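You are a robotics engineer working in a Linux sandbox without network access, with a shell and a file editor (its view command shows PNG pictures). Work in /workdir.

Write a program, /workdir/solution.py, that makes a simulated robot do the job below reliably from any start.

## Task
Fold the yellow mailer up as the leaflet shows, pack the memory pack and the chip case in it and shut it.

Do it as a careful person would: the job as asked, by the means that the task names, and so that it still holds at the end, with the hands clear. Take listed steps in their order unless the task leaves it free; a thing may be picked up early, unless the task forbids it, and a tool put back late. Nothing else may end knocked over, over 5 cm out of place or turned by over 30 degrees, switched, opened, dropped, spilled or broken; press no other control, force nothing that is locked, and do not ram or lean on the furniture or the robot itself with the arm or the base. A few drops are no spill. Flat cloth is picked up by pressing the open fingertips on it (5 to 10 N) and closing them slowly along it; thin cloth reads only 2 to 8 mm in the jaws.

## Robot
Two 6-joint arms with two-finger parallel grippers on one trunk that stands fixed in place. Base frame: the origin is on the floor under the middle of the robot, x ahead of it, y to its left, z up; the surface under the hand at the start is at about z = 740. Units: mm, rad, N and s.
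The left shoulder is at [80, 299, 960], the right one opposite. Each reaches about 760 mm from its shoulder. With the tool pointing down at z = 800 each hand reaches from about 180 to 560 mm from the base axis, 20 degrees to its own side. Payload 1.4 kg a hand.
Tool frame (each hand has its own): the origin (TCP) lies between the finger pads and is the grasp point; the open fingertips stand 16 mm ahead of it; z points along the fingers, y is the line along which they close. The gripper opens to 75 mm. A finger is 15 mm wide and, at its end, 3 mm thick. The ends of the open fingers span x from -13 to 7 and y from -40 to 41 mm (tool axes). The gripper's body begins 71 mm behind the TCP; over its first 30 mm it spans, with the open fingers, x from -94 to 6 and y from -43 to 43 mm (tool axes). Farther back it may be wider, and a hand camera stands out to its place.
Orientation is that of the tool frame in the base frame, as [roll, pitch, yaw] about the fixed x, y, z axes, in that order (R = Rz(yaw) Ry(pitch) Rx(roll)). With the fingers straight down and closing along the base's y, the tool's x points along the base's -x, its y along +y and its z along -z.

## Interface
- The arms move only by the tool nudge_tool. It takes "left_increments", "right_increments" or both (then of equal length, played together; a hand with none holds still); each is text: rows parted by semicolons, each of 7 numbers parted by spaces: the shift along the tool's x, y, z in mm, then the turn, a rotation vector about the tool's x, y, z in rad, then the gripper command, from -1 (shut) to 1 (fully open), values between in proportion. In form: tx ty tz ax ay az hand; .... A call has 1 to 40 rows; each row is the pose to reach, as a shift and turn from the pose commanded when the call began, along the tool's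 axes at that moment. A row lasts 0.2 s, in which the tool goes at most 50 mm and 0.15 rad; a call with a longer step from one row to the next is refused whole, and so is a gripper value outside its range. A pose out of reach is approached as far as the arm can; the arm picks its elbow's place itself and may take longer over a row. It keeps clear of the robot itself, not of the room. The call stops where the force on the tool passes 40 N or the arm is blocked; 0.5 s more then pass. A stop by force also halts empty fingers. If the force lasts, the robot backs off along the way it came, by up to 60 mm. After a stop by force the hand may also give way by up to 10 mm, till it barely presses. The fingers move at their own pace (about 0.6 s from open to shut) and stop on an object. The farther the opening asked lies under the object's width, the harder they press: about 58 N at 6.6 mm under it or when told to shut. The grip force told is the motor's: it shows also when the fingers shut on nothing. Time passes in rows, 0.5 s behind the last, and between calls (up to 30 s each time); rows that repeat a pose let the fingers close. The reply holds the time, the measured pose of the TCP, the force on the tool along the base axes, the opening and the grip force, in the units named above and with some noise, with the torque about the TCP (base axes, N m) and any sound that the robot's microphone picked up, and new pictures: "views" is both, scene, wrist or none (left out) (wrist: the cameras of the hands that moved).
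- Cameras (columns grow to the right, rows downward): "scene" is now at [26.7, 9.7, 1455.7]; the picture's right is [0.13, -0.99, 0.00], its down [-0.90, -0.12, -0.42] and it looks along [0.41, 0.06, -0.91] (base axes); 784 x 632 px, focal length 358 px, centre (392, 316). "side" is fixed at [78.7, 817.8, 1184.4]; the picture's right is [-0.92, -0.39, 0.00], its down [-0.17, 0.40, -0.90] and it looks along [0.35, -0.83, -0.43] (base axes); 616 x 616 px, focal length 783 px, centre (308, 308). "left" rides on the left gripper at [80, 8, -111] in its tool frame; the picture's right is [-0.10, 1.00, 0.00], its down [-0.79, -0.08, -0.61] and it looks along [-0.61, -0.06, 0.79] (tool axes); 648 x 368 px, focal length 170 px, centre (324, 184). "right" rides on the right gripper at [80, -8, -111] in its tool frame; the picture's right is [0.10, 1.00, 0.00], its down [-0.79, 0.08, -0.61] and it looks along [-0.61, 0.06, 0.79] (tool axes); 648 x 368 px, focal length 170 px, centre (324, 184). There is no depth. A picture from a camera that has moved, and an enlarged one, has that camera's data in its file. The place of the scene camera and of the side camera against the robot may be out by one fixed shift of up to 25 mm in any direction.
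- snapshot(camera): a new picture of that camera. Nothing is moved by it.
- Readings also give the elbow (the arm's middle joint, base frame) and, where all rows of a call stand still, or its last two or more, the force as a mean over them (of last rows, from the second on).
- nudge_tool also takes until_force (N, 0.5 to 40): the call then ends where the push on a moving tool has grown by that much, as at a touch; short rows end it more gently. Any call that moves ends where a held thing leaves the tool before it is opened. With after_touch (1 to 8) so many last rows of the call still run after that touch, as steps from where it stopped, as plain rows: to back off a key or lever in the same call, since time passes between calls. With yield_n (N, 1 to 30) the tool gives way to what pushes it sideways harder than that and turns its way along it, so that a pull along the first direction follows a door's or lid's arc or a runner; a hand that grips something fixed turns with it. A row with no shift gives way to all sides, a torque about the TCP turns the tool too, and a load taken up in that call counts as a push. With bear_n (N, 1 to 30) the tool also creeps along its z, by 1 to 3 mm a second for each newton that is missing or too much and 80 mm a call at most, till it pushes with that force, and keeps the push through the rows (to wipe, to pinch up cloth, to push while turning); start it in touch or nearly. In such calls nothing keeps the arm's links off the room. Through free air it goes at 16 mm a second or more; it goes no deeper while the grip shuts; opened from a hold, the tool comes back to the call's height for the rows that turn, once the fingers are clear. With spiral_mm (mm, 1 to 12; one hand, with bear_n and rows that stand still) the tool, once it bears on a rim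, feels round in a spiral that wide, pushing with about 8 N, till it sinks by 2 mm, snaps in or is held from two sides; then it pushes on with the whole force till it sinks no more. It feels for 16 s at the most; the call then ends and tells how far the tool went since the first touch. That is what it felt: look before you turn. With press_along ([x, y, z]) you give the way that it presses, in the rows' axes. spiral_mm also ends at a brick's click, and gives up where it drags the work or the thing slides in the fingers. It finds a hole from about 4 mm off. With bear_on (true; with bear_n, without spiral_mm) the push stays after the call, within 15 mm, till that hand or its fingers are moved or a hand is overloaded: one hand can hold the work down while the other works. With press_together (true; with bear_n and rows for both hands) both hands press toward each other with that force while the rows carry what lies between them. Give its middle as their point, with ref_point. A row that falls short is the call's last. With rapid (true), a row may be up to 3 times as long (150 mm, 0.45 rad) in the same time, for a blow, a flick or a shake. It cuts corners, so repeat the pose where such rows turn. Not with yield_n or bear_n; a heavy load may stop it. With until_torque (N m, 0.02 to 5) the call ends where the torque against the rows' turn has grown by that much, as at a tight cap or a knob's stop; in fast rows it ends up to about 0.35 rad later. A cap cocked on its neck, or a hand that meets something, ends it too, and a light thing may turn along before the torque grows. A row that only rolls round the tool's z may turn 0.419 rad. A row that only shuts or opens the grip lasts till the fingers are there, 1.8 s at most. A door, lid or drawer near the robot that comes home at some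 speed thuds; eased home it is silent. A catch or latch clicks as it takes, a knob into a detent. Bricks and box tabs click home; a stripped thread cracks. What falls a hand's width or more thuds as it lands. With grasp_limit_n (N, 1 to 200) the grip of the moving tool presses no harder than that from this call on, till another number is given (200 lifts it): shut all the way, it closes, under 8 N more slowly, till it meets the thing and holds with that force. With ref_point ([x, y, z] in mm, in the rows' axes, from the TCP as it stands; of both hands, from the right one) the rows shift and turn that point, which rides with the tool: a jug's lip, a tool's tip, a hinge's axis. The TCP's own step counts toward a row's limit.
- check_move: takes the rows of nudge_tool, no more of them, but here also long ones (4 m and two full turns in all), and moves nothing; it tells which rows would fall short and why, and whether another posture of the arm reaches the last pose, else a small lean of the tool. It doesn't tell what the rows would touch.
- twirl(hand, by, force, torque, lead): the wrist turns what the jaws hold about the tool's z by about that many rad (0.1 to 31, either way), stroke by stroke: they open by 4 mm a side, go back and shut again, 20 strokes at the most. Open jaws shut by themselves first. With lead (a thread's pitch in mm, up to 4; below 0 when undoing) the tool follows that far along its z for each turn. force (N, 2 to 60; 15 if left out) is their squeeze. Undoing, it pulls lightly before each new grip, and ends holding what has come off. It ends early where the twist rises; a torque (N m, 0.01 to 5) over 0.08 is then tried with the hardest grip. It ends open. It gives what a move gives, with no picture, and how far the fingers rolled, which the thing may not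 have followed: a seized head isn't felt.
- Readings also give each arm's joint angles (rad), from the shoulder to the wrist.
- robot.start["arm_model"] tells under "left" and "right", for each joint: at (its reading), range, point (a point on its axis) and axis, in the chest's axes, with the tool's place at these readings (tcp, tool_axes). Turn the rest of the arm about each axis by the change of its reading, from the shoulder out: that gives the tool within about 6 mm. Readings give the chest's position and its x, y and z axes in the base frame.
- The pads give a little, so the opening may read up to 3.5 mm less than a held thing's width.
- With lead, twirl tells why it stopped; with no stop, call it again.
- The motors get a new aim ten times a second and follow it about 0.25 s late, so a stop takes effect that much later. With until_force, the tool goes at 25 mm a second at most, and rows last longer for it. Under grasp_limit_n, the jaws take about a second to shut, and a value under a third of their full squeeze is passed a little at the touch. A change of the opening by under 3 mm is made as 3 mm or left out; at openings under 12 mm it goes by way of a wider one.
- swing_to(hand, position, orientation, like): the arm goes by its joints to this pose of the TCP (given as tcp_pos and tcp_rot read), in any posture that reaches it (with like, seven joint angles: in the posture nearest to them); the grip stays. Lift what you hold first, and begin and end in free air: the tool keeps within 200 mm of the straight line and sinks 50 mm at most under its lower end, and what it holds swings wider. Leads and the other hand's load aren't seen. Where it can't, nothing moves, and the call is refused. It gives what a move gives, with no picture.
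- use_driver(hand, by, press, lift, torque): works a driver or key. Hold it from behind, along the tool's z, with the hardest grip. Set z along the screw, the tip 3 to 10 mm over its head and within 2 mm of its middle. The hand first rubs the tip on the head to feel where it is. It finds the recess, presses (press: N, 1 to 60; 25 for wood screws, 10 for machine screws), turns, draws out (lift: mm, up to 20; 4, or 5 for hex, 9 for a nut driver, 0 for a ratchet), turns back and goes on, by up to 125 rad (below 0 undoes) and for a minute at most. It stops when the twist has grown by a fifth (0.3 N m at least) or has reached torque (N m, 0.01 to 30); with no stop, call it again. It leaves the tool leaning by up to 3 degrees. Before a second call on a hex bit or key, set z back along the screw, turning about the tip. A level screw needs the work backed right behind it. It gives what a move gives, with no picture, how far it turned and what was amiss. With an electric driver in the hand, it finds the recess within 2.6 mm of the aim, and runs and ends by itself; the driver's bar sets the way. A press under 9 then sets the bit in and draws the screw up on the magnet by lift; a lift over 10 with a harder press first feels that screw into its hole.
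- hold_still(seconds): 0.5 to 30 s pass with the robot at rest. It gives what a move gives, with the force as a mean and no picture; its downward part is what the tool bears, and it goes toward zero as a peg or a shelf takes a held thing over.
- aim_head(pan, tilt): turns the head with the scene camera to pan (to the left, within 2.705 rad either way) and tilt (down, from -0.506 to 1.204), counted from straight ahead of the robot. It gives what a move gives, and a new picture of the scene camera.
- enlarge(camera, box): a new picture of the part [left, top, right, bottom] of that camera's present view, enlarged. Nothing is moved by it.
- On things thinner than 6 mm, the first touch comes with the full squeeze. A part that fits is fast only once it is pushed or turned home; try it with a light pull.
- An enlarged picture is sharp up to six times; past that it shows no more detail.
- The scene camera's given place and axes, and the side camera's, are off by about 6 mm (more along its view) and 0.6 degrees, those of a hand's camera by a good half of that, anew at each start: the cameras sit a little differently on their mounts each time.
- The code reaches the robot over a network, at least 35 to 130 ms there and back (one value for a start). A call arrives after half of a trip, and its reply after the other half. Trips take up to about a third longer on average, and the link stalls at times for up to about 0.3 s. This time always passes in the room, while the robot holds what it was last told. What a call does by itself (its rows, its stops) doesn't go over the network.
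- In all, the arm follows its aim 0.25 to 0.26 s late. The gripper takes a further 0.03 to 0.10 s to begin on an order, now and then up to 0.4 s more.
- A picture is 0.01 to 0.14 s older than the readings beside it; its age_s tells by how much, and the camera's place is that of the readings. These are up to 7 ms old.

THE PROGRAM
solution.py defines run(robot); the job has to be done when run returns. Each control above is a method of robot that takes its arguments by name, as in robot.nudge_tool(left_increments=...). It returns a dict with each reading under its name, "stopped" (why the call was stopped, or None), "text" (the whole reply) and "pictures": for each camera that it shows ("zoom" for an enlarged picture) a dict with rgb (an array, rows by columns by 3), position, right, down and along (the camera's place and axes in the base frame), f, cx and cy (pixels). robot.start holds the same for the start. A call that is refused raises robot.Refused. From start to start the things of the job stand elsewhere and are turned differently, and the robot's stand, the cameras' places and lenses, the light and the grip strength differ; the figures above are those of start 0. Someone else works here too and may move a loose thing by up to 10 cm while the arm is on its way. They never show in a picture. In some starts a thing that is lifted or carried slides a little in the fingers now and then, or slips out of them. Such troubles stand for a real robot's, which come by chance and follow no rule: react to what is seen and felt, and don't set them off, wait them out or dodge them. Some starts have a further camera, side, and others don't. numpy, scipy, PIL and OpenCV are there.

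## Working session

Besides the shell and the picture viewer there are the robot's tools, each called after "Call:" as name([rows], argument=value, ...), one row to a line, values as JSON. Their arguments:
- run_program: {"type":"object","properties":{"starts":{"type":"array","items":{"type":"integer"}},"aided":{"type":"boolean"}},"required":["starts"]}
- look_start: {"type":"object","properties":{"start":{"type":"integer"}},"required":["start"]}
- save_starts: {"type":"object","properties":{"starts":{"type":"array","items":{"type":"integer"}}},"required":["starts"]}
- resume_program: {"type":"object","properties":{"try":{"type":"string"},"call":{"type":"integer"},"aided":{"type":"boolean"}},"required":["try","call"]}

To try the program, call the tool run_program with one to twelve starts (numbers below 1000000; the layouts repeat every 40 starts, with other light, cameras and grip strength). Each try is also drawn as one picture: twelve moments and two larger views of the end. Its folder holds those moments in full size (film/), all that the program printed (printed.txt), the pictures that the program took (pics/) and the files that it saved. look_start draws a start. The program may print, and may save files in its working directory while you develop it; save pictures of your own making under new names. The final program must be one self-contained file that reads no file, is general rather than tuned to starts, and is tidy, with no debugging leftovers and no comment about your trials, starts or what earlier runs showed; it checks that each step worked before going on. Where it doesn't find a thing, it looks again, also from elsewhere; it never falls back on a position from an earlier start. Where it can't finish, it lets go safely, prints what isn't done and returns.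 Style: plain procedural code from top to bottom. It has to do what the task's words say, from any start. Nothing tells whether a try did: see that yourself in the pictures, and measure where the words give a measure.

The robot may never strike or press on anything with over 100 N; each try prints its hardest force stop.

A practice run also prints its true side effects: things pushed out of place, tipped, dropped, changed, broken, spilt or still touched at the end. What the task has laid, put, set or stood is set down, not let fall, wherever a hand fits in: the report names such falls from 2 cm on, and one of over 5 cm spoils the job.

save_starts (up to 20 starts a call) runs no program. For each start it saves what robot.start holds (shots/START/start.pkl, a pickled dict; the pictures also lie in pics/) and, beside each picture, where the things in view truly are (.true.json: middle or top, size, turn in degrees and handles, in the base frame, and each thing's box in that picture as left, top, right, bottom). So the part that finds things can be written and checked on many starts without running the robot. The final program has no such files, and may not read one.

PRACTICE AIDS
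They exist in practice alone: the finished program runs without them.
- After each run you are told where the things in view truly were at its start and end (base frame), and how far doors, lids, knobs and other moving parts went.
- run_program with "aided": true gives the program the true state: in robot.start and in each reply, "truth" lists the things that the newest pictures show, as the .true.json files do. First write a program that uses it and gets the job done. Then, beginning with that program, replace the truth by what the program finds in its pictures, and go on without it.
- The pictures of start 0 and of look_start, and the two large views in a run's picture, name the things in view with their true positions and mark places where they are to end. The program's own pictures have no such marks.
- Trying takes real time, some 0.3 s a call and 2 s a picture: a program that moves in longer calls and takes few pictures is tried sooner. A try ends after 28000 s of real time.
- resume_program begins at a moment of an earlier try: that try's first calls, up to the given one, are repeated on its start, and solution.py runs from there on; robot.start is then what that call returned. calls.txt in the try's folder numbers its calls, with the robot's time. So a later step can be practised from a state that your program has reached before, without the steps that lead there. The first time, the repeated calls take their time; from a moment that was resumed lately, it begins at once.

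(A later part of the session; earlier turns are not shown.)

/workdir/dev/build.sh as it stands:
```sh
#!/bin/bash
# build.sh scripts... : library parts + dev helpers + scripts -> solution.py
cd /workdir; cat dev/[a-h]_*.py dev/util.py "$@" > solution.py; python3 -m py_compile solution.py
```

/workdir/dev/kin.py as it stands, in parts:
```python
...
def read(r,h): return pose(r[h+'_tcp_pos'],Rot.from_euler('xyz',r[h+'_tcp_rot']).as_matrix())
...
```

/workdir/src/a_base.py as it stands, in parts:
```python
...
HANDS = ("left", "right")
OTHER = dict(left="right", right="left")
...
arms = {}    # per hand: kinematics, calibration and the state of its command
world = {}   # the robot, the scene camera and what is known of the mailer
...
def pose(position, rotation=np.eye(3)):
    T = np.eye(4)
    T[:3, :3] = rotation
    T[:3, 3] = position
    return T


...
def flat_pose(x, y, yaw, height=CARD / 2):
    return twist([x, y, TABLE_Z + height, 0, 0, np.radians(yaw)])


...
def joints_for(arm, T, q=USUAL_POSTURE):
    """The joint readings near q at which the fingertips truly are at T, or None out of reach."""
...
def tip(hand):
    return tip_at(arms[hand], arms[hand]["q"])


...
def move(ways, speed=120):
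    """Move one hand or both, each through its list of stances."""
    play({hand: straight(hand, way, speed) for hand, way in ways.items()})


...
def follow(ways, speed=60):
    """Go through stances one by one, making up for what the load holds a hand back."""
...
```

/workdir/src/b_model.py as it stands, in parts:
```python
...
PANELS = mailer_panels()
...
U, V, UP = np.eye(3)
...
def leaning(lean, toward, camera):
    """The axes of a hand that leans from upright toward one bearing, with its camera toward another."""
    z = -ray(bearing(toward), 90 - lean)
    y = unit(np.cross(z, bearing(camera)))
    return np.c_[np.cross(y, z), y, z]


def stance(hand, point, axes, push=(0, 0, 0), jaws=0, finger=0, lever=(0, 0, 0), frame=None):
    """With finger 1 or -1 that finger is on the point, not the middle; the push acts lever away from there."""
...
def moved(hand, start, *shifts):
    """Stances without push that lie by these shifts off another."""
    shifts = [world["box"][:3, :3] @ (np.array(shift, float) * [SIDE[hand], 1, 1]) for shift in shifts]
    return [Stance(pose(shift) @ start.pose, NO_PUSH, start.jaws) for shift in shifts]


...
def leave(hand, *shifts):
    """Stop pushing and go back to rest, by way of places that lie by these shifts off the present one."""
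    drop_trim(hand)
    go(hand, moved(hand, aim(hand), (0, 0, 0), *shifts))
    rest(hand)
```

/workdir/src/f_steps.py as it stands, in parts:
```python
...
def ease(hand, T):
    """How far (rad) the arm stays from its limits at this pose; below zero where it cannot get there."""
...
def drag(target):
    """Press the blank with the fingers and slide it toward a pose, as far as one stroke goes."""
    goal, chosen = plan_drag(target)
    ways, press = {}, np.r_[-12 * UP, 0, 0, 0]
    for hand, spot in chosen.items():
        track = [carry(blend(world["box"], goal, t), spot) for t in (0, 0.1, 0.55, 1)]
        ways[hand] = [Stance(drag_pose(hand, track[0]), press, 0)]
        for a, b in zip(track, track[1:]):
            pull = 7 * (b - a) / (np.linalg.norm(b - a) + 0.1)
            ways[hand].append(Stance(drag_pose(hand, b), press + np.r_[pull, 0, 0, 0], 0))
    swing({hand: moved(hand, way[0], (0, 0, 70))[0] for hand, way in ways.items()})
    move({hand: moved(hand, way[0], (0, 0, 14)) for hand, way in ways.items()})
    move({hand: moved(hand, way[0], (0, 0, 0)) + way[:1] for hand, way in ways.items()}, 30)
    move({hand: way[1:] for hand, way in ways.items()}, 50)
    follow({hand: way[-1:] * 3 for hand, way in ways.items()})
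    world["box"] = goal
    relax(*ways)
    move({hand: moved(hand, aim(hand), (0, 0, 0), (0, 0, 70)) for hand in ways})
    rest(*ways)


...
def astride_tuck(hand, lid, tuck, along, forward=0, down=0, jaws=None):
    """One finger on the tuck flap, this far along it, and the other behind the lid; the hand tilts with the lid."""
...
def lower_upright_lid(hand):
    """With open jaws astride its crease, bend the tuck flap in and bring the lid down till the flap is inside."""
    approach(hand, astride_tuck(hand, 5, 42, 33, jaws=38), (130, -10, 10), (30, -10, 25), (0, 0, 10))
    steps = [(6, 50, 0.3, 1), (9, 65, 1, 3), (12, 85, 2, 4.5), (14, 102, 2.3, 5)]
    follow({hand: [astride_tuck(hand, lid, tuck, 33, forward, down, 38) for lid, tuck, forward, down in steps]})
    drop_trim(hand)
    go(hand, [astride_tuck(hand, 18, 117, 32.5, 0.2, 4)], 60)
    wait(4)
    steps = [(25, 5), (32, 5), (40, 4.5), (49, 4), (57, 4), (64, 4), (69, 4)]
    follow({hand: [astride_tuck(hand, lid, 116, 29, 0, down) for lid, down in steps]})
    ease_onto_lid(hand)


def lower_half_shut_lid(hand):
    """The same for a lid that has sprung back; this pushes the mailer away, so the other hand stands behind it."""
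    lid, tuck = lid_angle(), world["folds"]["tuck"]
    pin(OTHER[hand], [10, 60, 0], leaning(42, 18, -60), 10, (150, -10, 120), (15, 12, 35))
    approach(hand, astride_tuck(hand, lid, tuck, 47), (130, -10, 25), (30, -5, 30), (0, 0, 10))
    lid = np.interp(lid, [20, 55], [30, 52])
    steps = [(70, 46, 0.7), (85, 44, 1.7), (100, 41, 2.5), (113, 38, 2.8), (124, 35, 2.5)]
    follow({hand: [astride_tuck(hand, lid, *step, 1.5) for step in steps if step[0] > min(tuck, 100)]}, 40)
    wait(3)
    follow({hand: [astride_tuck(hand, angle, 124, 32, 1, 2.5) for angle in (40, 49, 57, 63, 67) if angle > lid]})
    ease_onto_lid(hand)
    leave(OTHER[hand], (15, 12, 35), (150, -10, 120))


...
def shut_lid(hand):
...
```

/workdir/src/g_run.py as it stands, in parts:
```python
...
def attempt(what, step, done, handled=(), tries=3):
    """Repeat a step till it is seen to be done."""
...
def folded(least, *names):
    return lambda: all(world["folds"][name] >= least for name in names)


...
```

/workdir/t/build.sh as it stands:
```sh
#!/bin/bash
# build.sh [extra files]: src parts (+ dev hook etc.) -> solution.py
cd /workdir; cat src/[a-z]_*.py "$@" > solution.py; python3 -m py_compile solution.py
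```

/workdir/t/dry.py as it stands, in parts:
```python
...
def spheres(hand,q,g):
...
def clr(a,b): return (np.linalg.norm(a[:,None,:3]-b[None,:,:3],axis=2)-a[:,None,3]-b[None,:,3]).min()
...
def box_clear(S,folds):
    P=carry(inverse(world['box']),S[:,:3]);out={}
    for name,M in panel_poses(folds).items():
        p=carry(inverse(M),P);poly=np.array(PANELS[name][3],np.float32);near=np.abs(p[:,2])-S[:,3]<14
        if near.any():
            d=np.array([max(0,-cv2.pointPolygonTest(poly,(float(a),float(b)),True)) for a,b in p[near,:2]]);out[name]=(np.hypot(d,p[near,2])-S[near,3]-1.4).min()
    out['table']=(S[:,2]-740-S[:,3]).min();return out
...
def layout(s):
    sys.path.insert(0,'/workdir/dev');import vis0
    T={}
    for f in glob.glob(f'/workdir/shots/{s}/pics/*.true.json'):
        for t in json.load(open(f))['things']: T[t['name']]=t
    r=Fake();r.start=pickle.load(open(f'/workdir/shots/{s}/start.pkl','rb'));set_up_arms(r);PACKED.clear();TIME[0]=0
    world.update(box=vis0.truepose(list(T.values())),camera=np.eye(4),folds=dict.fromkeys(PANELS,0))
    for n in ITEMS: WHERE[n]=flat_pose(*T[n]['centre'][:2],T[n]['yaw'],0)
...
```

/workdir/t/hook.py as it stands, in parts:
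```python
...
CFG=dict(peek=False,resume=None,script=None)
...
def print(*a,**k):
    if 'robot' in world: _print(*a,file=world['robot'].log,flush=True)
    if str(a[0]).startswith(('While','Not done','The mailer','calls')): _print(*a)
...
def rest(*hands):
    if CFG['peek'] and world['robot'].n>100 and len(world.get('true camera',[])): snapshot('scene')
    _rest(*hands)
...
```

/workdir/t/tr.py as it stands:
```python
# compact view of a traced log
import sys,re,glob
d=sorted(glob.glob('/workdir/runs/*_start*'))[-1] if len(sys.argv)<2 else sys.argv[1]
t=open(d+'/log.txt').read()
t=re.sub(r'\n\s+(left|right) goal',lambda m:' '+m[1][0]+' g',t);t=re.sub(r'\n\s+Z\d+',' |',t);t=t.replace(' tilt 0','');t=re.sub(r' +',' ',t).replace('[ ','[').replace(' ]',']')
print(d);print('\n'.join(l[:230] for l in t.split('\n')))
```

```bash
cd /workdir; cat > /tmp/reach.py <<'E'
layout(12)
def margin(hand,steps): return min(ease(hand,s.pose) for s in steps)
print('approach upright')
for x in (366,380,395):
  for y,yaw in((-12,-94),(0,-90),(12,-86)):
    world['box']=flat_pose(x,y,yaw)
    t=astride_tuck('right',5,42,33,jaws=38)
    print(x,y,yaw,[ '%.2f'%margin('right',moved('right',t,s)) for s in((130,-10,10),(130,-10,25),(130,-10,35),(30,-10,25),(30,-10,35),(30,-10,45),(90,-10,35))])
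print('pin')
for x in (380,395,410,425):
  for y,yaw in((-15,-95),(0,-90),(15,-85)):
    world['box']=flat_pose(x,y,yaw)
    for ax in ((42,18,-60),(48,10,-60),(50,0,-70)):
        t=stance('left',[10,60,0],leaning(*ax))
        print(x,y,yaw,ax,[ '%.2f'%margin('left',moved('left',t,s)) for s in((150,-10,120),(150,-30,90),(150,-30,60),(130,0,50),(15,12,35),(0,0,0))],end=' | ')
    print()
E
python3 t/dry.py "exec(open('/tmp/reach.py').read())"
```

```text
approach upright
366 -12 -94 ['0.46', '0.40', '0.36', '0.43', '0.39', '0.34', '0.38']
366 0 -90 ['0.42', '0.37', '0.33', '0.39', '0.35', '0.30', '0.35']
366 12 -86 ['0.38', '0.32', '0.28', '0.34', '0.30', '0.26', '0.30']
380 -12 -94 ['0.44', '0.38', '0.34', '0.40', '0.36', '0.31', '0.36']
380 0 -90 ['0.40', '0.34', '0.30', '0.35', '0.31', '0.27', '0.32']
380 12 -86 ['0.36', '0.30', '0.26', '0.30', '0.26', '0.21', '0.27']
395 -12 -94 ['0.42', '0.36', '0.32', '0.36', '0.32', '0.28', '0.33']
395 0 -90 ['0.37', '0.31', '0.27', '0.31', '0.27', '0.23', '0.29']
395 12 -86 ['0.32', '0.26', '0.22', '0.26', '0.21', '0.16', '0.23']
pin
380 -15 -95 (42, 18, -60) ['0.10', '0.29', '0.37', '0.30', '0.38', '0.53'] | 380 -15 -95 (48, 10, -60) ['0.26', '0.42', '0.51', '0.47', '0.70', '0.71'] | 380 -15 -95 (50, 0, -70) ['0.54', '0.66', '0.66', '0.66', '0.71', '0.72'] | 
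380 0 -90 (42, 18, -60) ['0.25', '0.41', '0.50', '0.45', '0.57', '0.72'] | 380 0 -90 (48, 10, -60) ['0.40', '0.55', '0.64', '0.62', '0.71', '0.72'] | 380 0 -90 (50, 0, -70) ['0.66', '0.66', '0.66', '0.67', '0.72', '0.73'] | 
380 15 -85 (42, 18, -60) ['0.36', '0.52', '0.61', '0.57', '0.71', '0.81'] | 380 15 -85 (48, 10, -60) ['0.51', '0.66', '0.70', '0.70', '0.72', '0.73'] | 380 15 -85 (50, 0, -70) ['0.66', '0.66', '0.66', '0.67', '0.74', '0.75'] | 
395 -15 -95 (42, 18, -60) ['-1.00', '0.22', '0.30', '0.20', '-1.00', '0.30'] | 395 -15 -95 (48, 10, -60) ['0.19', '0.37', '0.45', '0.39', '0.58', '0.70'] | 395 -15 -95 (50, 0, -70) ['0.49', '0.64', '0.66', '0.66', '0.70', '0.71'] | 
395 0 -90 (42, 18, -60) ['0.19', '0.36', '0.44', '0.38', '0.47', '0.63'] | 395 0 -90 (48, 10, -60) ['0.34', '0.50', '0.59', '0.56', '0.71', '0.72'] | 395 0 -90 (50, 0, -70) ['0.62', '0.66', '0.66', '0.67', '0.72', '0.73'] | 
395 15 -85 (42, 18, -60) ['0.31', '0.47', '0.56', '0.52', '0.64', '0.78'] | 395 15 -85 (48, 10, -60) ['0.47', '0.62', '0.70', '0.69', '0.72', '0.73'] | 395 15 -85 (50, 0, -70) ['0.66', '0.66', '0.66', '0.67', '0.73', '0.75'] | 
410 -15 -95 (42, 18, -60) ['-1.00', '0.14', '0.23', '-1.00', '-1.00', '-1.00'] | 410 -15 -95 (48, 10, -60) ['0.10', '0.30', '0.38', '0.30', '0.36', '0.52'] | 410 -15 -95 (50, 0, -70) ['0.43', '0.59', '0.66', '0.65', '0.70', '0.71'] | 
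410 0 -90 (42, 18, -60) ['0.11', '0.30', '0.38', '0.30', '0.26', '0.43'] | 410 0 -90 (48, 10, -60) ['0.28', '0.45', '0.53', '0.49', '0.68', '0.71'] | 410 0 -90 (50, 0, -70) ['0.58', '0.66', '0.66', '0.67', '0.71', '0.73'] | 
410 15 -85 (42, 18, -60) ['0.26', '0.43', '0.51', '0.46', '0.55', '0.70'] | 410 15 -85 (48, 10, -60) ['0.42', '0.58', '0.67', '0.64', '0.72', '0.72'] | 410 15 -85 (50, 0, -70) ['0.66', '0.67', '0.67', '0.67', '0.73', '0.74'] | 
425 -15 -95 (42, 18, -60) ['-1.00', '-1.00', '0.13', '-1.00', '-1.00', '-1.00'] | 425 -15 -95 (48, 10, -60) ['-1.00', '0.22', '0.31', '0.17', '-1.00', '0.27'] | 425 -15 -95 (50, 0, -70) ['0.37', '0.54', '0.62', '0.58', '0.68', '0.71'] | 
425 0 -90 (42, 18, -60) ['-1.00', '0.23', '0.32', '0.19', '-1.00', '0.06'] | 425 0 -90 (48, 10, -60) ['0.21', '0.40', '0.48', '0.42', '0.50', '0.62'] | 425 0 -90 (50, 0, -70) ['0.53', '0.66', '0.66', '0.67', '0.71', '0.72'] | 
425 15 -85 (42, 18, -60) ['0.20', '0.37', '0.46', '0.39', '0.40', '0.53'] | 425 15 -85 (48, 10, -60) ['0.37', '0.53', '0.62', '0.58', '0.71', '0.72'] | 425 15 -85 (50, 0, -70) ['0.66', '0.67', '0.67', '0.67', '0.73', '0.74'] | 
```

```bash
cd /workdir; cat > /tmp/reach.py <<'E'
layout(12)
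def margin(hand,steps): return min(ease(hand,s.pose) for s in steps)
f=dict.fromkeys(PANELS,90);f.update(lid=45,tuck=58)
for ax in ((42,18,-60),(48,10,-60),(48,14,-60),(52,12,-60),(55,14,-60),(55,10,-70),(50,12,-80),(50,12,-40),(58,14,-70)):
    world['box']=flat_pose(385,0,-90)
    t=stance('left',[10,60,0],leaning(*ax));q=joints_for(arms['left'],t.pose);S=spheres('left',q,0)
    r=[]
    for L in(25,45,60):
        f['lid']=L
        r.append(min(clr(S,spheres('right',joints_for(arms['right'],s.pose),s.jaws)) for s in(astride_tuck('right',L,58,47),astride_tuck('right',max(30,L),124,35))))
    f['lid']=25
    print(ax,{k:round(v) for k,v in box_clear(S[S[:,2]>748],f).items()},'arm-arm',np.round(r),end=' ')
    out=[]
    for x,y,yaw in((395,-15,-95),(410,0,-90),(410,-15,-95),(425,0,-90)):
        world['box']=flat_pose(x,y,yaw);t=stance('left',[10,60,0],leaning(*ax))
        out.append('%.2f'%margin('left',moved('left',t,(150,-10,80),(15,12,35),(0,0,0))))
    print(out)
E
python3 t/dry.py "exec(open('/tmp/reach.py').read())"
```

```text
(42, 18, -60) {'floor': 6, 'front': 232, 'back': 3, 'lid': 12, 'tuck': 95, 'left front ear': 83, 'left back ear': 25, 'left wing': 24, 'left outer': 25, 'left top': 26, 'left inner': 26, 'right top': 110, 'table': 6} arm-arm [63. 77. 85.] ['-1.00', '0.24', '-1.00', '-1.00']
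(48, 10, -60) {'floor': 8, 'front': 226, 'back': 3, 'lid': 8, 'tuck': 89, 'left front ear': 72, 'left back ear': 15, 'left wing': 12, 'left outer': 14, 'left top': 16, 'left inner': 16, 'right top': 116, 'table': 8} arm-arm [72. 82. 88.] ['0.31', '0.40', '0.23', '0.33']
(48, 14, -60) {'floor': 9, 'front': 238, 'back': 4, 'lid': 12, 'tuck': 97, 'left front ear': 76, 'left back ear': 20, 'left wing': 17, 'left outer': 19, 'left top': 21, 'left inner': 21, 'right top': 116, 'table': 8} arm-arm [74. 84. 91.] ['0.18', '0.28', '-1.00', '0.20']
(52, 12, -60) {'floor': 8, 'front': 240, 'back': 4, 'lid': 11, 'tuck': 98, 'left front ear': 73, 'left back ear': 16, 'left wing': 13, 'left outer': 15, 'left top': 16, 'left inner': 16, 'right top': 120, 'table': 7} arm-arm [80. 89. 95.] ['0.19', '0.30', '0.09', '0.22']
(55, 14, -60) {'floor': 8, 'front': 232, 'back': 4, 'lid': 15, 'tuck': 103, 'left front ear': 75, 'left back ear': 17, 'left wing': 16, 'left outer': 16, 'left top': 18, 'left inner': 18, 'right top': 126, 'table': 6} arm-arm [ 85.  95. 101.] ['0.06', '0.18', '-1.00', '0.09']
(55, 10, -70) {'floor': 7, 'front': 240, 'back': 4, 'lid': 11, 'tuck': 95, 'left front ear': 70, 'left back ear': 13, 'left wing': 12, 'left outer': 12, 'left top': 14, 'left inner': 14, 'right top': 128, 'table': 6} arm-arm [88. 94. 99.] ['0.22', '0.33', '0.12', '0.25']
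(50, 12, -80) {'floor': 8, 'front': 238, 'back': 4, 'lid': 13, 'tuck': 100, 'left front ear': 72, 'left back ear': 16, 'left wing': 16, 'left outer': 14, 'left top': 19, 'left inner': 19, 'right top': 125, 'table': 7} arm-arm [82. 90. 96.] ['0.21', '0.31', '0.11', '0.24']
(50, 12, -40) {'floor': 9, 'front': 226, 'back': 3, 'lid': 6, 'tuck': 88, 'left front ear': 69, 'left back ear': 15, 'left wing': 10, 'left outer': 14, 'left top': 14, 'left inner': 14, 'right top': 110, 'table': 7} arm-arm [70. 84. 89.] ['0.24', '0.34', '0.16', '0.27']
(58, 14, -70) {'floor': 9, 'front': 226, 'back': 5, 'lid': 17, 'tuck': 107, 'left front ear': 74, 'left back ear': 17, 'left wing': 18, 'left outer': 16, 'left top': 19, 'left inner': 19, 'right top': 131, 'table': 6} arm-arm [ 91. 102. 107.] ['-1.00', '0.12', '-1.00', '-1.00']
```

```bash
cd /workdir; python3 - <<'E'
import re
p='src/f_steps.py';s=open(p).read()
s=s.replace('''    move({hand: moved(hand, way[0], (0, 0, 0)) + way[:1] for hand, way in ways.items()}, 30)
    move({hand: way[1:] for hand, way in ways.items()}, 50)
''','''    move({hand: moved(hand, way[0], (0, 0, 0)) + way[:1] for hand, way in ways.items()}, 30)
    for hand, way in ways.items():
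        to_felt_height = pose((tip(hand) - way[0].pose)[2, 3] * UP)
        ways[hand] = [step._replace(pose=to_felt_height @ step.pose) for step in way]
    move({hand: way[1:] for hand, way in ways.items()}, 50)
''')
s=s.replace("(130, -10, 10), (30, -10, 25), (0, 0, 10))","(130, -10, 30), (30, -10, 33), (0, 0, 12))")
s=s.replace("leaning(42, 18, -60), 10, (150, -10, 120), (15, 12, 35))","leaning(46, 10, -60), 10, (150, 0, 80), (15, 12, 35))")
s=s.replace("leave(OTHER[hand], (15, 12, 35), (150, -10, 120))","leave(OTHER[hand], (15, 12, 35), (150, 0, 80))")
s=s.replace('''    steps = [(25, 5), (32, 5), (40, 4.5), (49, 4), (57, 4), (64, 4), (69, 4)]
    follow({hand: [astride_tuck(hand, lid, 116, 29, 0, down) for lid, down in steps]})
''','''    # The jaws close on the way, as the crease creeps out from between them.
    steps = [(25, 116, 29, 5), (32, 116, 29, 5), (40, 123, 27, 4), (49, 123, 27, 4), (57, 129, 25.5, 4),
             (64, 129, 25.5, 4), (69, 129, 25.5, 4)]
    follow({hand: [astride_tuck(hand, lid, tuck, along, 0, down) for lid, tuck, along, down in steps]})
''')
open(p,'w').write(s)
E
cat > /tmp/reach.py <<'E'
layout(12)
f=dict.fromkeys(PANELS,90)
for x,y,yaw,lid in((380,0,-90,3),(368,10,-86,3),(392,-10,-94,3),(385,0,-90,25),(398,-2,-91.5,52),(415,0,-90,45),(410,-15,-95,45),(425,10,-88,60)):
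    f.update(lid=lid,tuck=40 if lid<10 else 58);world['folds']=dict(f);world['box']=flat_pose(x,y,yaw);print(x,y,yaw,lid)
    rest(*HANDS)
    try: shut_lid('right')
    except Trouble as t: print('  T',t)
E
python3 t/dry.py "exec(open('/tmp/reach.py').read())"
cat > /tmp/c.py <<'E'
def script():
    attempt("shut the lid", lambda: shut_lid("right"), folded(82, "lid"), ["lid", "tuck"], tries=1)
CFG.update(resume='118_start134/ck_554.pkl',script=script,trace=['lower_upright_lid','ease_onto_lid','shut_lid'],zoom=((0,0,80),130),only=['lid','tuck'])
E
t/build.sh t/hook.py /tmp/c.py; ls runs/118_start134/ck_55*
```

```text
380 0 -90 3
368 10 -86 3
392 -10 -94 3
385 0 -90 25
398 -2 -91.5 52
415 0 -90 45
410 -15 -95 45
425 10 -88 60
runs/118_start134/ck_554.pkl
```

Call:
resume_program(try="118_start134", call=554, aided=true)

```text
start 134: the program ran to its end; ended at 1219 s after 47 calls; force stops 0; side effects: none; picture: runs/124_start134/film.png
truly, at the start (base frame, mm): yellow mailer middle [349.0, 56.0, 741.0], turned -70.0 degrees; memory pack middle [398.0, 359.0, 748.0], turned 29.0 degrees; yellow mailer inside top [353.0, 58.0, 743.0], turned -70.0 degrees; chip case middle [363.0, -221.0, 748.0], turned -4.0 degrees; yellow mailer right front ear middle [312.0, -74.0, 741.0], turned to -0.0 degrees (shut 90.0, open 0.0); yellow mailer right outer wall middle [390.0, -57.0, 741.0], turned to -0.0 degrees (shut 90.0, open 0.0); yellow mailer right wall top middle [402.0, -88.0, 741.0], turned to -0.0 degrees (shut 90.0, open 0.0); yellow mailer right inner wall middle [413.0, -118.0, 741.0], turned to -0.0 degrees (shut 90.0, open 0.0); yellow mailer front wall middle [273.0, 29.0, 741.0], turned to 0.0 degrees (shut 90.0, open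 0.0); yellow mailer right back ear middle [461.0, -19.0, 741.0], turned to 0.0 degrees (shut 90.0, open 0.0); yellow mailer left outer wall middle [307.0, 170.0, 741.0], turned to -0.0 degrees (shut 90.0, open 0.0); yellow mailer left wall top middle [296.0, 200.0, 741.0], turned to -0.0 degrees (shut 90.0, open 0.0); yellow mailer left front ear middle [236.0, 132.0, 741.0], turned to -0.0 degrees (shut 90.0, open 0.0); yellow mailer left inner wall middle [285.0, 230.0, 741.0], turned to -0.0 degrees (shut 90.0, open 0.0); yellow mailer left back ear middle [386.0, 187.0, 741.0], turned to 0.0 degrees (shut 90.0, open 0.0); yellow mailer back wall middle [425.0, 84.0, 741.0], turned to -0.0 degrees (shut 90.0, open 0.0)
truly, at the end (base frame, mm): yellow mailer middle [387.0, 2.0, 741.0], turned -90.0 degrees; memory pack middle [392.0, -2.0, 751.0], turned -90.0 degrees; yellow mailer inside top [391.0, 2.0, 743.0], turned -90.0 degrees; chip case middle [394.0, 4.0, 767.0], turned 1.0 degrees; yellow mailer left wall top middle [387.0, 90.0, 800.0], turned to 91.1 degrees (shut 90.0, open 0.0); yellow mailer left front ear middle [358.0, 90.0, 770.0], turned to 89.4 degrees (shut 90.0, open 0.0); yellow mailer right wall top middle [387.0, -86.0, 800.0], turned to 93.8 degrees (shut 90.0, open 0.0); yellow mailer right front ear middle [357.0, -85.0, 770.0], turned to 89.4 degrees (shut 90.0, open 0.0); yellow mailer left outer wall middle [387.0, 93.0, 771.0], turned to 89.5 degrees (shut 90.0, open 0.0); yellow mailer right outer wall middle [387.0, -89.0, 771.0], turned to 89.5 degrees (shut 90.0, open 0.0); yellow mailer left inner wall middle [387.0, 86.0, 772.0], turned to 88.2 degrees (shut 90.0, open 0.0); yellow mailer left lid wing middle [388.0, 82.0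, 777.0], turned to 89.0 degrees (shut 90.0, open 0.0); yellow mailer right inner wall middle [387.0, -82.0, 771.0], turned to 85.5 degrees (shut 90.0, open 0.0); yellow mailer right lid wing middle [388.0, -78.0, 777.0], turned to 89.4 degrees (shut 90.0, open 0.0); yellow mailer front wall middle [335.0, 2.0, 771.0], turned to 89.2 degrees (shut 90.0, open 0.0); yellow mailer tuck flap middle [338.0, 2.0, 770.0], turned to 88.2 degrees (shut 90.0, open 0.0)
truly, parts that move: yellow mailer right front ear turns from 90 (shut) to 0 (open) degrees: -0 at the start, -0 to 89.4 on the way, 89.4 at the end; yellow mailer right outer wall turns from 90 (shut) to 0 (open) degrees: -0 at the start, -0 to 89.6 on the way, 89.5 at the end; yellow mailer right wall top turns from 90 (shut) to 0 (open) degrees: -0 at the start, -0 to 94 on the way, 93.8 at the end; yellow mailer right inner wall turns from 90 (shut) to 0 (open) degrees: -0 at the start, -0 to 85.5 on the way, 85.5 at the end; yellow mailer front wall turns from 90 (shut) to 0 (open) degrees: 0 at the start, 0 to 89.5 on the way, 89.2 at the end; yellow mailer right back ear turns from 90 (shut) to 0 (open) degrees: 0 at the start, 0 to 0 on the way, 0 at the end; yellow mailer left outer wall turns from 90 (shut) to 0 (open) degrees: -0 at the start, -0 to 89.5 on the way, 89.5 at the end; yellow mailer left wall top turns from 90 (shut) to 0 (open) degrees: -0 at the start, -0 to 91.3 on the way, 91.1 at the end
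calls 601 clock 1218.5 clicks 2
```

```bash
cd /workdir; python3 t/tr.py | sed -E 's/[a-z_]+:[0-9]+ r //; s/lfe.*//' | cut -c1-150
```

```text
/workdir/runs/124_start134
T557 g [145. 29. 213.2] is [145.3 27.2 213.3] F [2.3 -7.8 -3.2] gap 38.4 0.1 | [-0. -0.8] 0.0 tu=41
T559 g [15. 39. 195.2] is [15.8 39.6 193.8] F [6. -8.1 -2.4] gap 38.4 0.1 | [-0. -0.8] 0.0 li=2 tu=41
T561 g [15. 34. 179.1] is [15.9 36.4 180.9] F [-3.8 8. 2.7] gap 38.4 0.0 | [-0. -0.8] 0.0 li=5 tu=50
T563 g [15. 24.4 169.4] is [16.1 27.9 170.6] F [-4.3 7.8 4.6] gap 38.4 0.6 | [-0. -0.8] 0.0 tu=63
T565 g [15. 18.1 155.7] is [16.2 19.8 157.1] F [-3. 6.3 7.4] gap 38.7 0.5 | [-0. -0.8] 0.0 li=13 tu=83
T567 g [15. 17.6 145.] is [16.3 19.4 144.4] F [0.6 -0.6 8.9] gap 38.7 0.6 | [-0. -0.8] 0.0 li=14 tu=107
T569 g [15. 13.5 135.1] is [16.4 14.6 136.8] F [-5. 7.8 5.] gap 30.9 1.3 | [-0. -0.8] 0.0 li=13 tu=120
T572 g [15. 5.8 131.1] is [15.9 12.8 135.2] F [-2.4 4.7 5.2] gap 27.3 3.6 | [-0. -0.9] -0.2 li=15 tu=125
T574 g [15. -1.8 123.8] is [16.3 -0.8 126.6] F [-3.3 6.6 6.6] gap 28.8 3.7 | [-0. -1.2] -0.1 li=26 tu=122
 call 576 ['lower_upright_lid', 'follow'] ['stopped in row 3 (right hand): the held thing left the tool; the commanded pose is now the measured one']
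T577 g [15. -8.5 116.4] is [16.4 -17.9 111.8] F [-4.1 4.7 4.2] gap 24.6 4.2 | [-0. -2.2] -0.1 li=44 tu=125
T579 g [15. -16.7 106.3] is [16.9 -25.9 99.8] F [-3.5 4. 3.5] gap 24.6 4.6 | [-0. -2.2] -0.1 li=55 tu=124
 call 581 ['lower_upright_lid', 'follow'] ['stopped in row 3 (right hand): the held thing left the tool; the commanded pose is now the measured one']
T582 g [15. -21.7 97.4] is [16.9 -28.2 90.6] F [-4.5 3.1 2.4] gap 22.5 5.4 | [-0.3 -1.1] -0.4 li=62 tu=129
T584 g [15. -25.8 88.2] is [16.5 -29.2 82.6] F [-1.4 -0.7 5.4] gap 22.2 3.7 | [-0.5 2.2] -0.7 li=68 tu=128
T586 g [15. -28.1 81.3] is [16.5 -30.1 77.8] F [0. -0.8 5.7] gap 22.2 3.5 | [-0.3 3.7] -0.6 li=71 tu=126
T588 g [15. -29.1 76.9] is [16. -29. 76.1] F [3.5 -3.3 3.2] gap 33.9 0.7 | [-0.5 6.7] 0.1 li=71 tu=103
T590 g [15. -33. 76.4] is [15.7 -31.9 76.6] F [2.7 -3. 2.6] gap 40.2 0.8 | [-0.5 6.7] 0.1 li=70 tu=103
T592 g [15. -36.7 76.7] is [15.6 -34.2 76.8] F [4.2 -4.8 3.1] gap 43.5 1.2 | [-0.5 6.7] 0.1 li=72 tu=103
T594 g [15. -40.5 62.] is [17. -39. 58.3] F [-0.8 0.9 10.6] gap 43.2 0.1 | [-0.5 6.1] 0.2 li=91 tu=88
T597 g [165. -40.5 142.] is [165.1 -40.9 145.] F [-3.7 5.2 0.7] gap 43.2 0.0 | [-0.5 6.7] 0.1 li=91 tu=88
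T599 g [387.3 -150.7 190.] is [387.2 -151.5 191.5] F [0.8 4.7 1.3] gap 0.0 42.6 | [-0.6 6.6] 0.1 li=91 tu=88
L601 1218s [shut the lid] [389.8 2.2] -90.2 moved [-0.8 7.] 0.1 fr=86 ba=93 li=88 tu=86 
calls 601 clock 1218.5 clicks 2
```

```bash
cd /workdir
echo "CFG.update(trace=['lower_upright_lid','lower_half_shut_lid'],zoom=((0,0,80),130),only=['lid','tuck'])" > /tmp/c.py; t/build.sh t/hook.py /tmp/c.py
```

```text
(no output)
```

Call:
run_program(starts=[195,199,161,163,186,134,201,205,208,209,211,217], aided=true)

```text
start 195: the program ran to its end; ended at 1152 s after 544 calls; force stops 0; side effects: none; picture: runs/125_start195/film.png
truly, at the start (base frame, mm): yellow mailer middle [319.0, 119.0, 741.0], turned 2.0 degrees; memory pack middle [313.0, 421.0, 748.0], turned -164.0 degrees; yellow mailer inside top [319.0, 123.0, 743.0], turned 2.0 degrees; chip case middle [383.0, -228.0, 748.0], turned 6.0 degrees; yellow mailer lid middle [315.0, 280.0, 741.0], turned to -0.0 degrees (shut 90.0, open 0.0); yellow mailer left lid wing middle [214.0, 277.0, 741.0], turned to 0.0 degrees (shut 90.0, open 0.0); yellow mailer tuck flap middle [313.0, 356.0, 741.0], turned to -0.0 degrees (shut 90.0, open 0.0); yellow mailer back wall middle [317.0, 201.0, 741.0], turned to -0.0 degrees (shut 90.0, open 0.0); yellow mailer left back ear middle [207.0, 196.0, 741.0], turned to 0.0 degrees (shut 90.0, open 0.0); yellow mailer right lid wing middle [416.0, 283.0, 741.0], turned to 0.0 degrees (shut 90.0, open 0.0); yellow mailer left front ear middle [212.0, 37.0, 741.0], turned to -0.0 degrees (shut 90.0, open 0.0); yellow mailer front wall middle [322.0, 39.0, 741.0], turned to 0.0 degrees (shut 90.0, open 0.0); yellow mailer right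 back ear middle [427.0, 202.0, 741.0], turned to 0.0 degrees (shut 90.0, open 0.0); yellow mailer left outer wall middle [199.0, 116.0, 741.0], turned to -0.0 degrees (shut 90.0, open 0.0); yellow mailer left wall top middle [166.0, 115.0, 741.0], turned to -0.0 degrees (shut 90.0, open 0.0); yellow mailer left inner wall middle [134.0, 114.0, 741.0], turned to -0.0 degrees (shut 90.0, open 0.0)
truly, at the end (base frame, mm): yellow mailer middle [386.0, 6.0, 741.0], turned -92.0 degrees; memory pack middle [395.0, 6.0, 751.0], turned 87.0 degrees; yellow mailer inside top [390.0, 5.0, 743.0], turned -92.0 degrees; chip case middle [398.0, 5.0, 767.0], turned -1.0 degrees; yellow mailer right wall top middle [383.0, -82.0, 800.0], turned to 94.3 degrees (shut 90.0, open 0.0); yellow mailer right front ear middle [354.0, -81.0, 770.0], turned to 89.4 degrees (shut 90.0, open 0.0); yellow mailer left wall top middle [388.0, 93.0, 800.0], turned to 93.4 degrees (shut 90.0, open 0.0); yellow mailer left front ear middle [359.0, 94.0, 770.0], turned to 89.4 degrees (shut 90.0, open 0.0); yellow mailer right outer wall middle [383.0, -85.0, 771.0], turned to 89.6 degrees (shut 90.0, open 0.0); yellow mailer left outer wall middle [388.0, 97.0, 771.0], turned to 89.5 degrees (shut 90.0, open 0.0); yellow mailer right inner wall middle [383.0, -78.0, 771.0], turned to 85.0 degrees (shut 90.0, open 0.0); yellow mailer right lid wing middle [384.0, -74.0, 777.0], turned to 89.3 degrees (shut 90.0, open 0.0); yellow mailer left inner wall middle [388.0, 89.0, 771.0], turned to 85.9 degrees (shut 90.0, open 0.0); yellow mailer left lid wing middle [389.0, 85.0, 777.0], turned to 89.0 degrees (shut 90.0, open 0.0); yellow mailer right back ear middle [411.0, -83.0, 769.0], turned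 to 89.5 degrees (shut 90.0, open 0.0); yellow mailer left back ear middle [417.0, 92.0, 769.0], turned to 89.5 degrees (shut 90.0, open 0.0)
truly, parts that move: yellow mailer lid turns from 90 (shut) to 0 (open) degrees: -0 at the start, -5 to 91.4 on the way, 91.4 at the end; yellow mailer left lid wing turns from 90 (shut) to 0 (open) degrees: 0 at the start, 0 to 147.6 on the way, 89 at the end; yellow mailer tuck flap turns from 90 (shut) to 0 (open) degrees: -0 at the start, -0.2 to 118.8 on the way, 88.1 at the end; yellow mailer back wall turns from 90 (shut) to 0 (open) degrees: -0 at the start, -0.1 to 151.8 on the way, 91.2 at the end; yellow mailer left back ear turns from 90 (shut) to 0 (open) degrees: 0 at the start, -40.1 to 159.6 on the way, 89.5 at the end; yellow mailer right lid wing turns from 90 (shut) to 0 (open) degrees: 0 at the start, 0 to 154.2 on the way, 89.3 at the end; yellow mailer left front ear turns from 90 (shut) to 0 (open) degrees: -0 at the start, -23.5 to 159.1 on the way, 89.4 at the end; yellow mailer front wall turns from 90 (shut) to 0 (open) degrees: 0 at the start, -4.6 to 147 on the way, 89.2 at the end
The mailer is folded, packed and shut.
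calls 544 clock 1151.7 clicks 2

start 199: the program ran to its end; ended at 1205 s after 581 calls; force stops 0; side effects: none; picture: runs/125_start199/film.png
truly, at the start (base frame, mm): yellow mailer middle [494.0, 147.0, 741.0], turned -81.0 degrees; memory pack middle [452.0, 458.0, 748.0], turned 111.0 degrees; yellow mailer inside top [498.0, 148.0, 743.0], turned -81.0 degrees; chip case middle [470.0, -182.0, 748.0], turned 14.0 degrees; yellow mailer left inner wall middle [466.0, 331.0, 741.0], turned to -0.0 degrees (shut 90.0, open 0.0); yellow mailer left wall top middle [471.0, 299.0, 741.0], turned to -0.0 degrees (shut 90.0, open 0.0); yellow mailer left front ear middle [399.0, 244.0, 741.0], turned to -0.0 degrees (shut 90.0, open 0.0); yellow mailer left outer wall middle [476.0, 267.0, 741.0], turned to -0.0 degrees (shut 90.0, open 0.0)
truly, at the end (base frame, mm): yellow mailer middle [380.0, 5.0, 741.0], turned -91.0 degrees; memory pack middle [391.0, 6.0, 751.0], turned -92.0 degrees; yellow mailer inside top [384.0, 5.0, 743.0], turned -91.0 degrees; chip case middle [389.0, 7.0, 767.0], turned -1.0 degrees; yellow mailer left wall top middle [381.0, 93.0, 800.0], turned to 93.1 degrees (shut 90.0, open 0.0); yellow mailer right wall top middle [378.0, -82.0, 800.0], turned to 91.3 degrees (shut 90.0, open 0.0); yellow mailer left front ear middle [351.0, 94.0, 770.0], turned to 89.4 degrees (shut 90.0, open 0.0); yellow mailer right front ear middle [349.0, -82.0, 770.0], turned to 89.4 degrees (shut 90.0, open 0.0); yellow mailer left outer wall middle [381.0, 97.0, 771.0], turned to 89.5 degrees (shut 90.0, open 0.0); yellow mailer right outer wall middle [378.0, -86.0, 771.0], turned to 89.5 degrees (shut 90.0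, open 0.0); yellow mailer left inner wall middle [381.0, 89.0, 771.0], turned to 86.2 degrees (shut 90.0, open 0.0); yellow mailer left lid wing middle [382.0, 85.0, 777.0], turned to 89.5 degrees (shut 90.0, open 0.0); yellow mailer right inner wall middle [378.0, -78.0, 772.0], turned to 88.0 degrees (shut 90.0, open 0.0); yellow mailer right lid wing middle [379.0, -74.0, 777.0], turned to 89.0 degrees (shut 90.0, open 0.0); yellow mailer left back ear middle [409.0, 93.0, 769.0], turned to 89.5 degrees (shut 90.0, open 0.0); yellow mailer right back ear middle [407.0, -83.0, 769.0], turned to 89.5 degrees (shut 90.0, open 0.0)
truly, parts that move: yellow mailer left inner wall turns from 90 (shut) to 0 (open) degrees: -0 at the start, -0 to 111.3 on the way, 86.2 at the end; yellow mailer left wall top turns from 90 (shut) to 0 (open) degrees: -0 at the start, -0 to 93.8 on the way, 93.1 at the end; yellow mailer left front ear turns from 90 (shut) to 0 (open) degrees: -0 at the start, -23.3 to 161.8 on the way, 89.4 at the end; yellow mailer left outer wall turns from 90 (shut) to 0 (open) degrees: -0 at the start, -0.1 to 90.5 on the way, 89.5 at the end; yellow mailer front wall turns from 90 (shut) to 0 (open) degrees: 0 at the start, -5.1 to 146.9 on the way, 89.2 at the end; yellow mailer left back ear turns from 90 (shut) to 0 (open) degrees: 0 at the start, -36.8 to 161.9 on the way, 89.5 at the end; yellow mailer right front ear turns from 90 (shut) to 0 (open) degrees: -0 at the start, -23.3 to 157 on the way, 89.4 at the end; yellow mailer right wall top turns from 90 (shut) to 0 (open) degrees: -0 at the start, -0.1 to 93.5 on the way, 91.3 at the end
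While trying to put the chip case aside: the chip case is not in the hand.
The mailer is folded, packed and shut.
calls 581 clock 1204.8 clicks 2

start 161: the program ran to its end; ended at 1074 s after 499 calls; force stops 0; side effects: none; picture: runs/125_start161/film.png
truly, at the start (base frame, mm): yellow mailer middle [452.0, -25.0, 741.0], turned -105.0 degrees; memory pack middle [460.0, 287.0, 748.0], turned -105.0 degrees; yellow mailer inside top [455.0, -26.0, 743.0], turned -105.0 degrees; chip case middle [494.0, -321.0, 748.0], turned -20.0 degrees; yellow mailer left front ear middle [403.0, 101.0, 741.0], turned to -0.0 degrees (shut 90.0, open 0.0); yellow mailer front wall middle [374.0, -5.0, 741.0], turned to 0.0 degrees (shut 90.0, open 0.0); yellow mailer left outer wall middle [483.0, 91.0, 741.0], turned to -0.0 degrees (shut 90.0, open 0.0); yellow mailer left wall top middle [491.0, 123.0, 741.0], turned to -0.0 degrees (shut 90.0, open 0.0); yellow mailer left inner wall middle [499.0, 154.0, 741.0], turned to -0.0 degrees (shut 90.0, open 0.0); yellow mailer right front ear middle [346.0, -111.0, 741.0], turned to -0.0 degrees (shut 90.0, open 0.0); yellow mailer left back ear middle [557.0, 61.0, 741.0], turned to 0.0 degrees (shut 90.0, open 0.0); yellow mailer back wall middle [530.0, -46.0, 741.0], turned to -0.0 degrees (shut 90.0, open 0.0); yellow mailer right outer wall middle [421.0, -142.0, 741.0], turned to -0.0 degrees (shut 90.0, open 0.0); yellow mailer right wall top middle [412.0, -173.0, 741.0], turned to -0.0 degrees (shut 90.0, open 0.0); yellow mailer right back ear middle [500.0, -152.0, 741.0], turned to 0.0 degrees (shut 90.0, open 0.0); yellow mailer right inner wall middle [404.0, -204.0, 741.0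], turned to -0.0 degrees (shut 90.0, open 0.0)
truly, at the end (base frame, mm): yellow mailer middle [389.0, -1.0, 741.0], turned -90.0 degrees; memory pack middle [398.0, -2.0, 751.0], turned 89.0 degrees; yellow mailer inside top [393.0, -1.0, 743.0], turned -90.0 degrees; chip case middle [391.0, -1.0, 767.0], turned 1.0 degrees; yellow mailer left wall top middle [390.0, 87.0, 800.0], turned to 92.8 degrees (shut 90.0, open 0.0); yellow mailer right wall top middle [389.0, -88.0, 800.0], turned to 91.3 degrees (shut 90.0, open 0.0); yellow mailer left front ear middle [360.0, 87.0, 770.0], turned to 89.4 degrees (shut 90.0, open 0.0); yellow mailer right front ear middle [360.0, -88.0, 770.0], turned to 89.4 degrees (shut 90.0, open 0.0); yellow mailer left outer wall middle [390.0, 91.0, 771.0], turned to 89.5 degrees (shut 90.0, open 0.0); yellow mailer right outer wall middle [389.0, -92.0, 771.0], turned to 89.5 degrees (shut 90.0, open 0.0); yellow mailer right inner wall middle [389.0, -84.0, 772.0], turned to 88.0 degrees (shut 90.0, open 0.0); yellow mailer left inner wall middle [390.0, 83.0, 772.0], turned to 86.5 degrees (shut 90.0, open 0.0); yellow mailer left lid wing middle [391.0, 79.0, 777.0], turned to 89.0 degrees (shut 90.0, open 0.0); yellow mailer right lid wing middle [390.0, -80.0, 777.0], turned to 89.0 degrees (shut 90.0, open 0.0); yellow mailer left back ear middle [418.0, 87.0, 769.0], turned to 89.5 degrees (shut 90.0, open 0.0); yellow mailer right back ear middle [417.0, -88.0, 769.0], turned to 89.5 degrees (shut 90.0, open 0.0)
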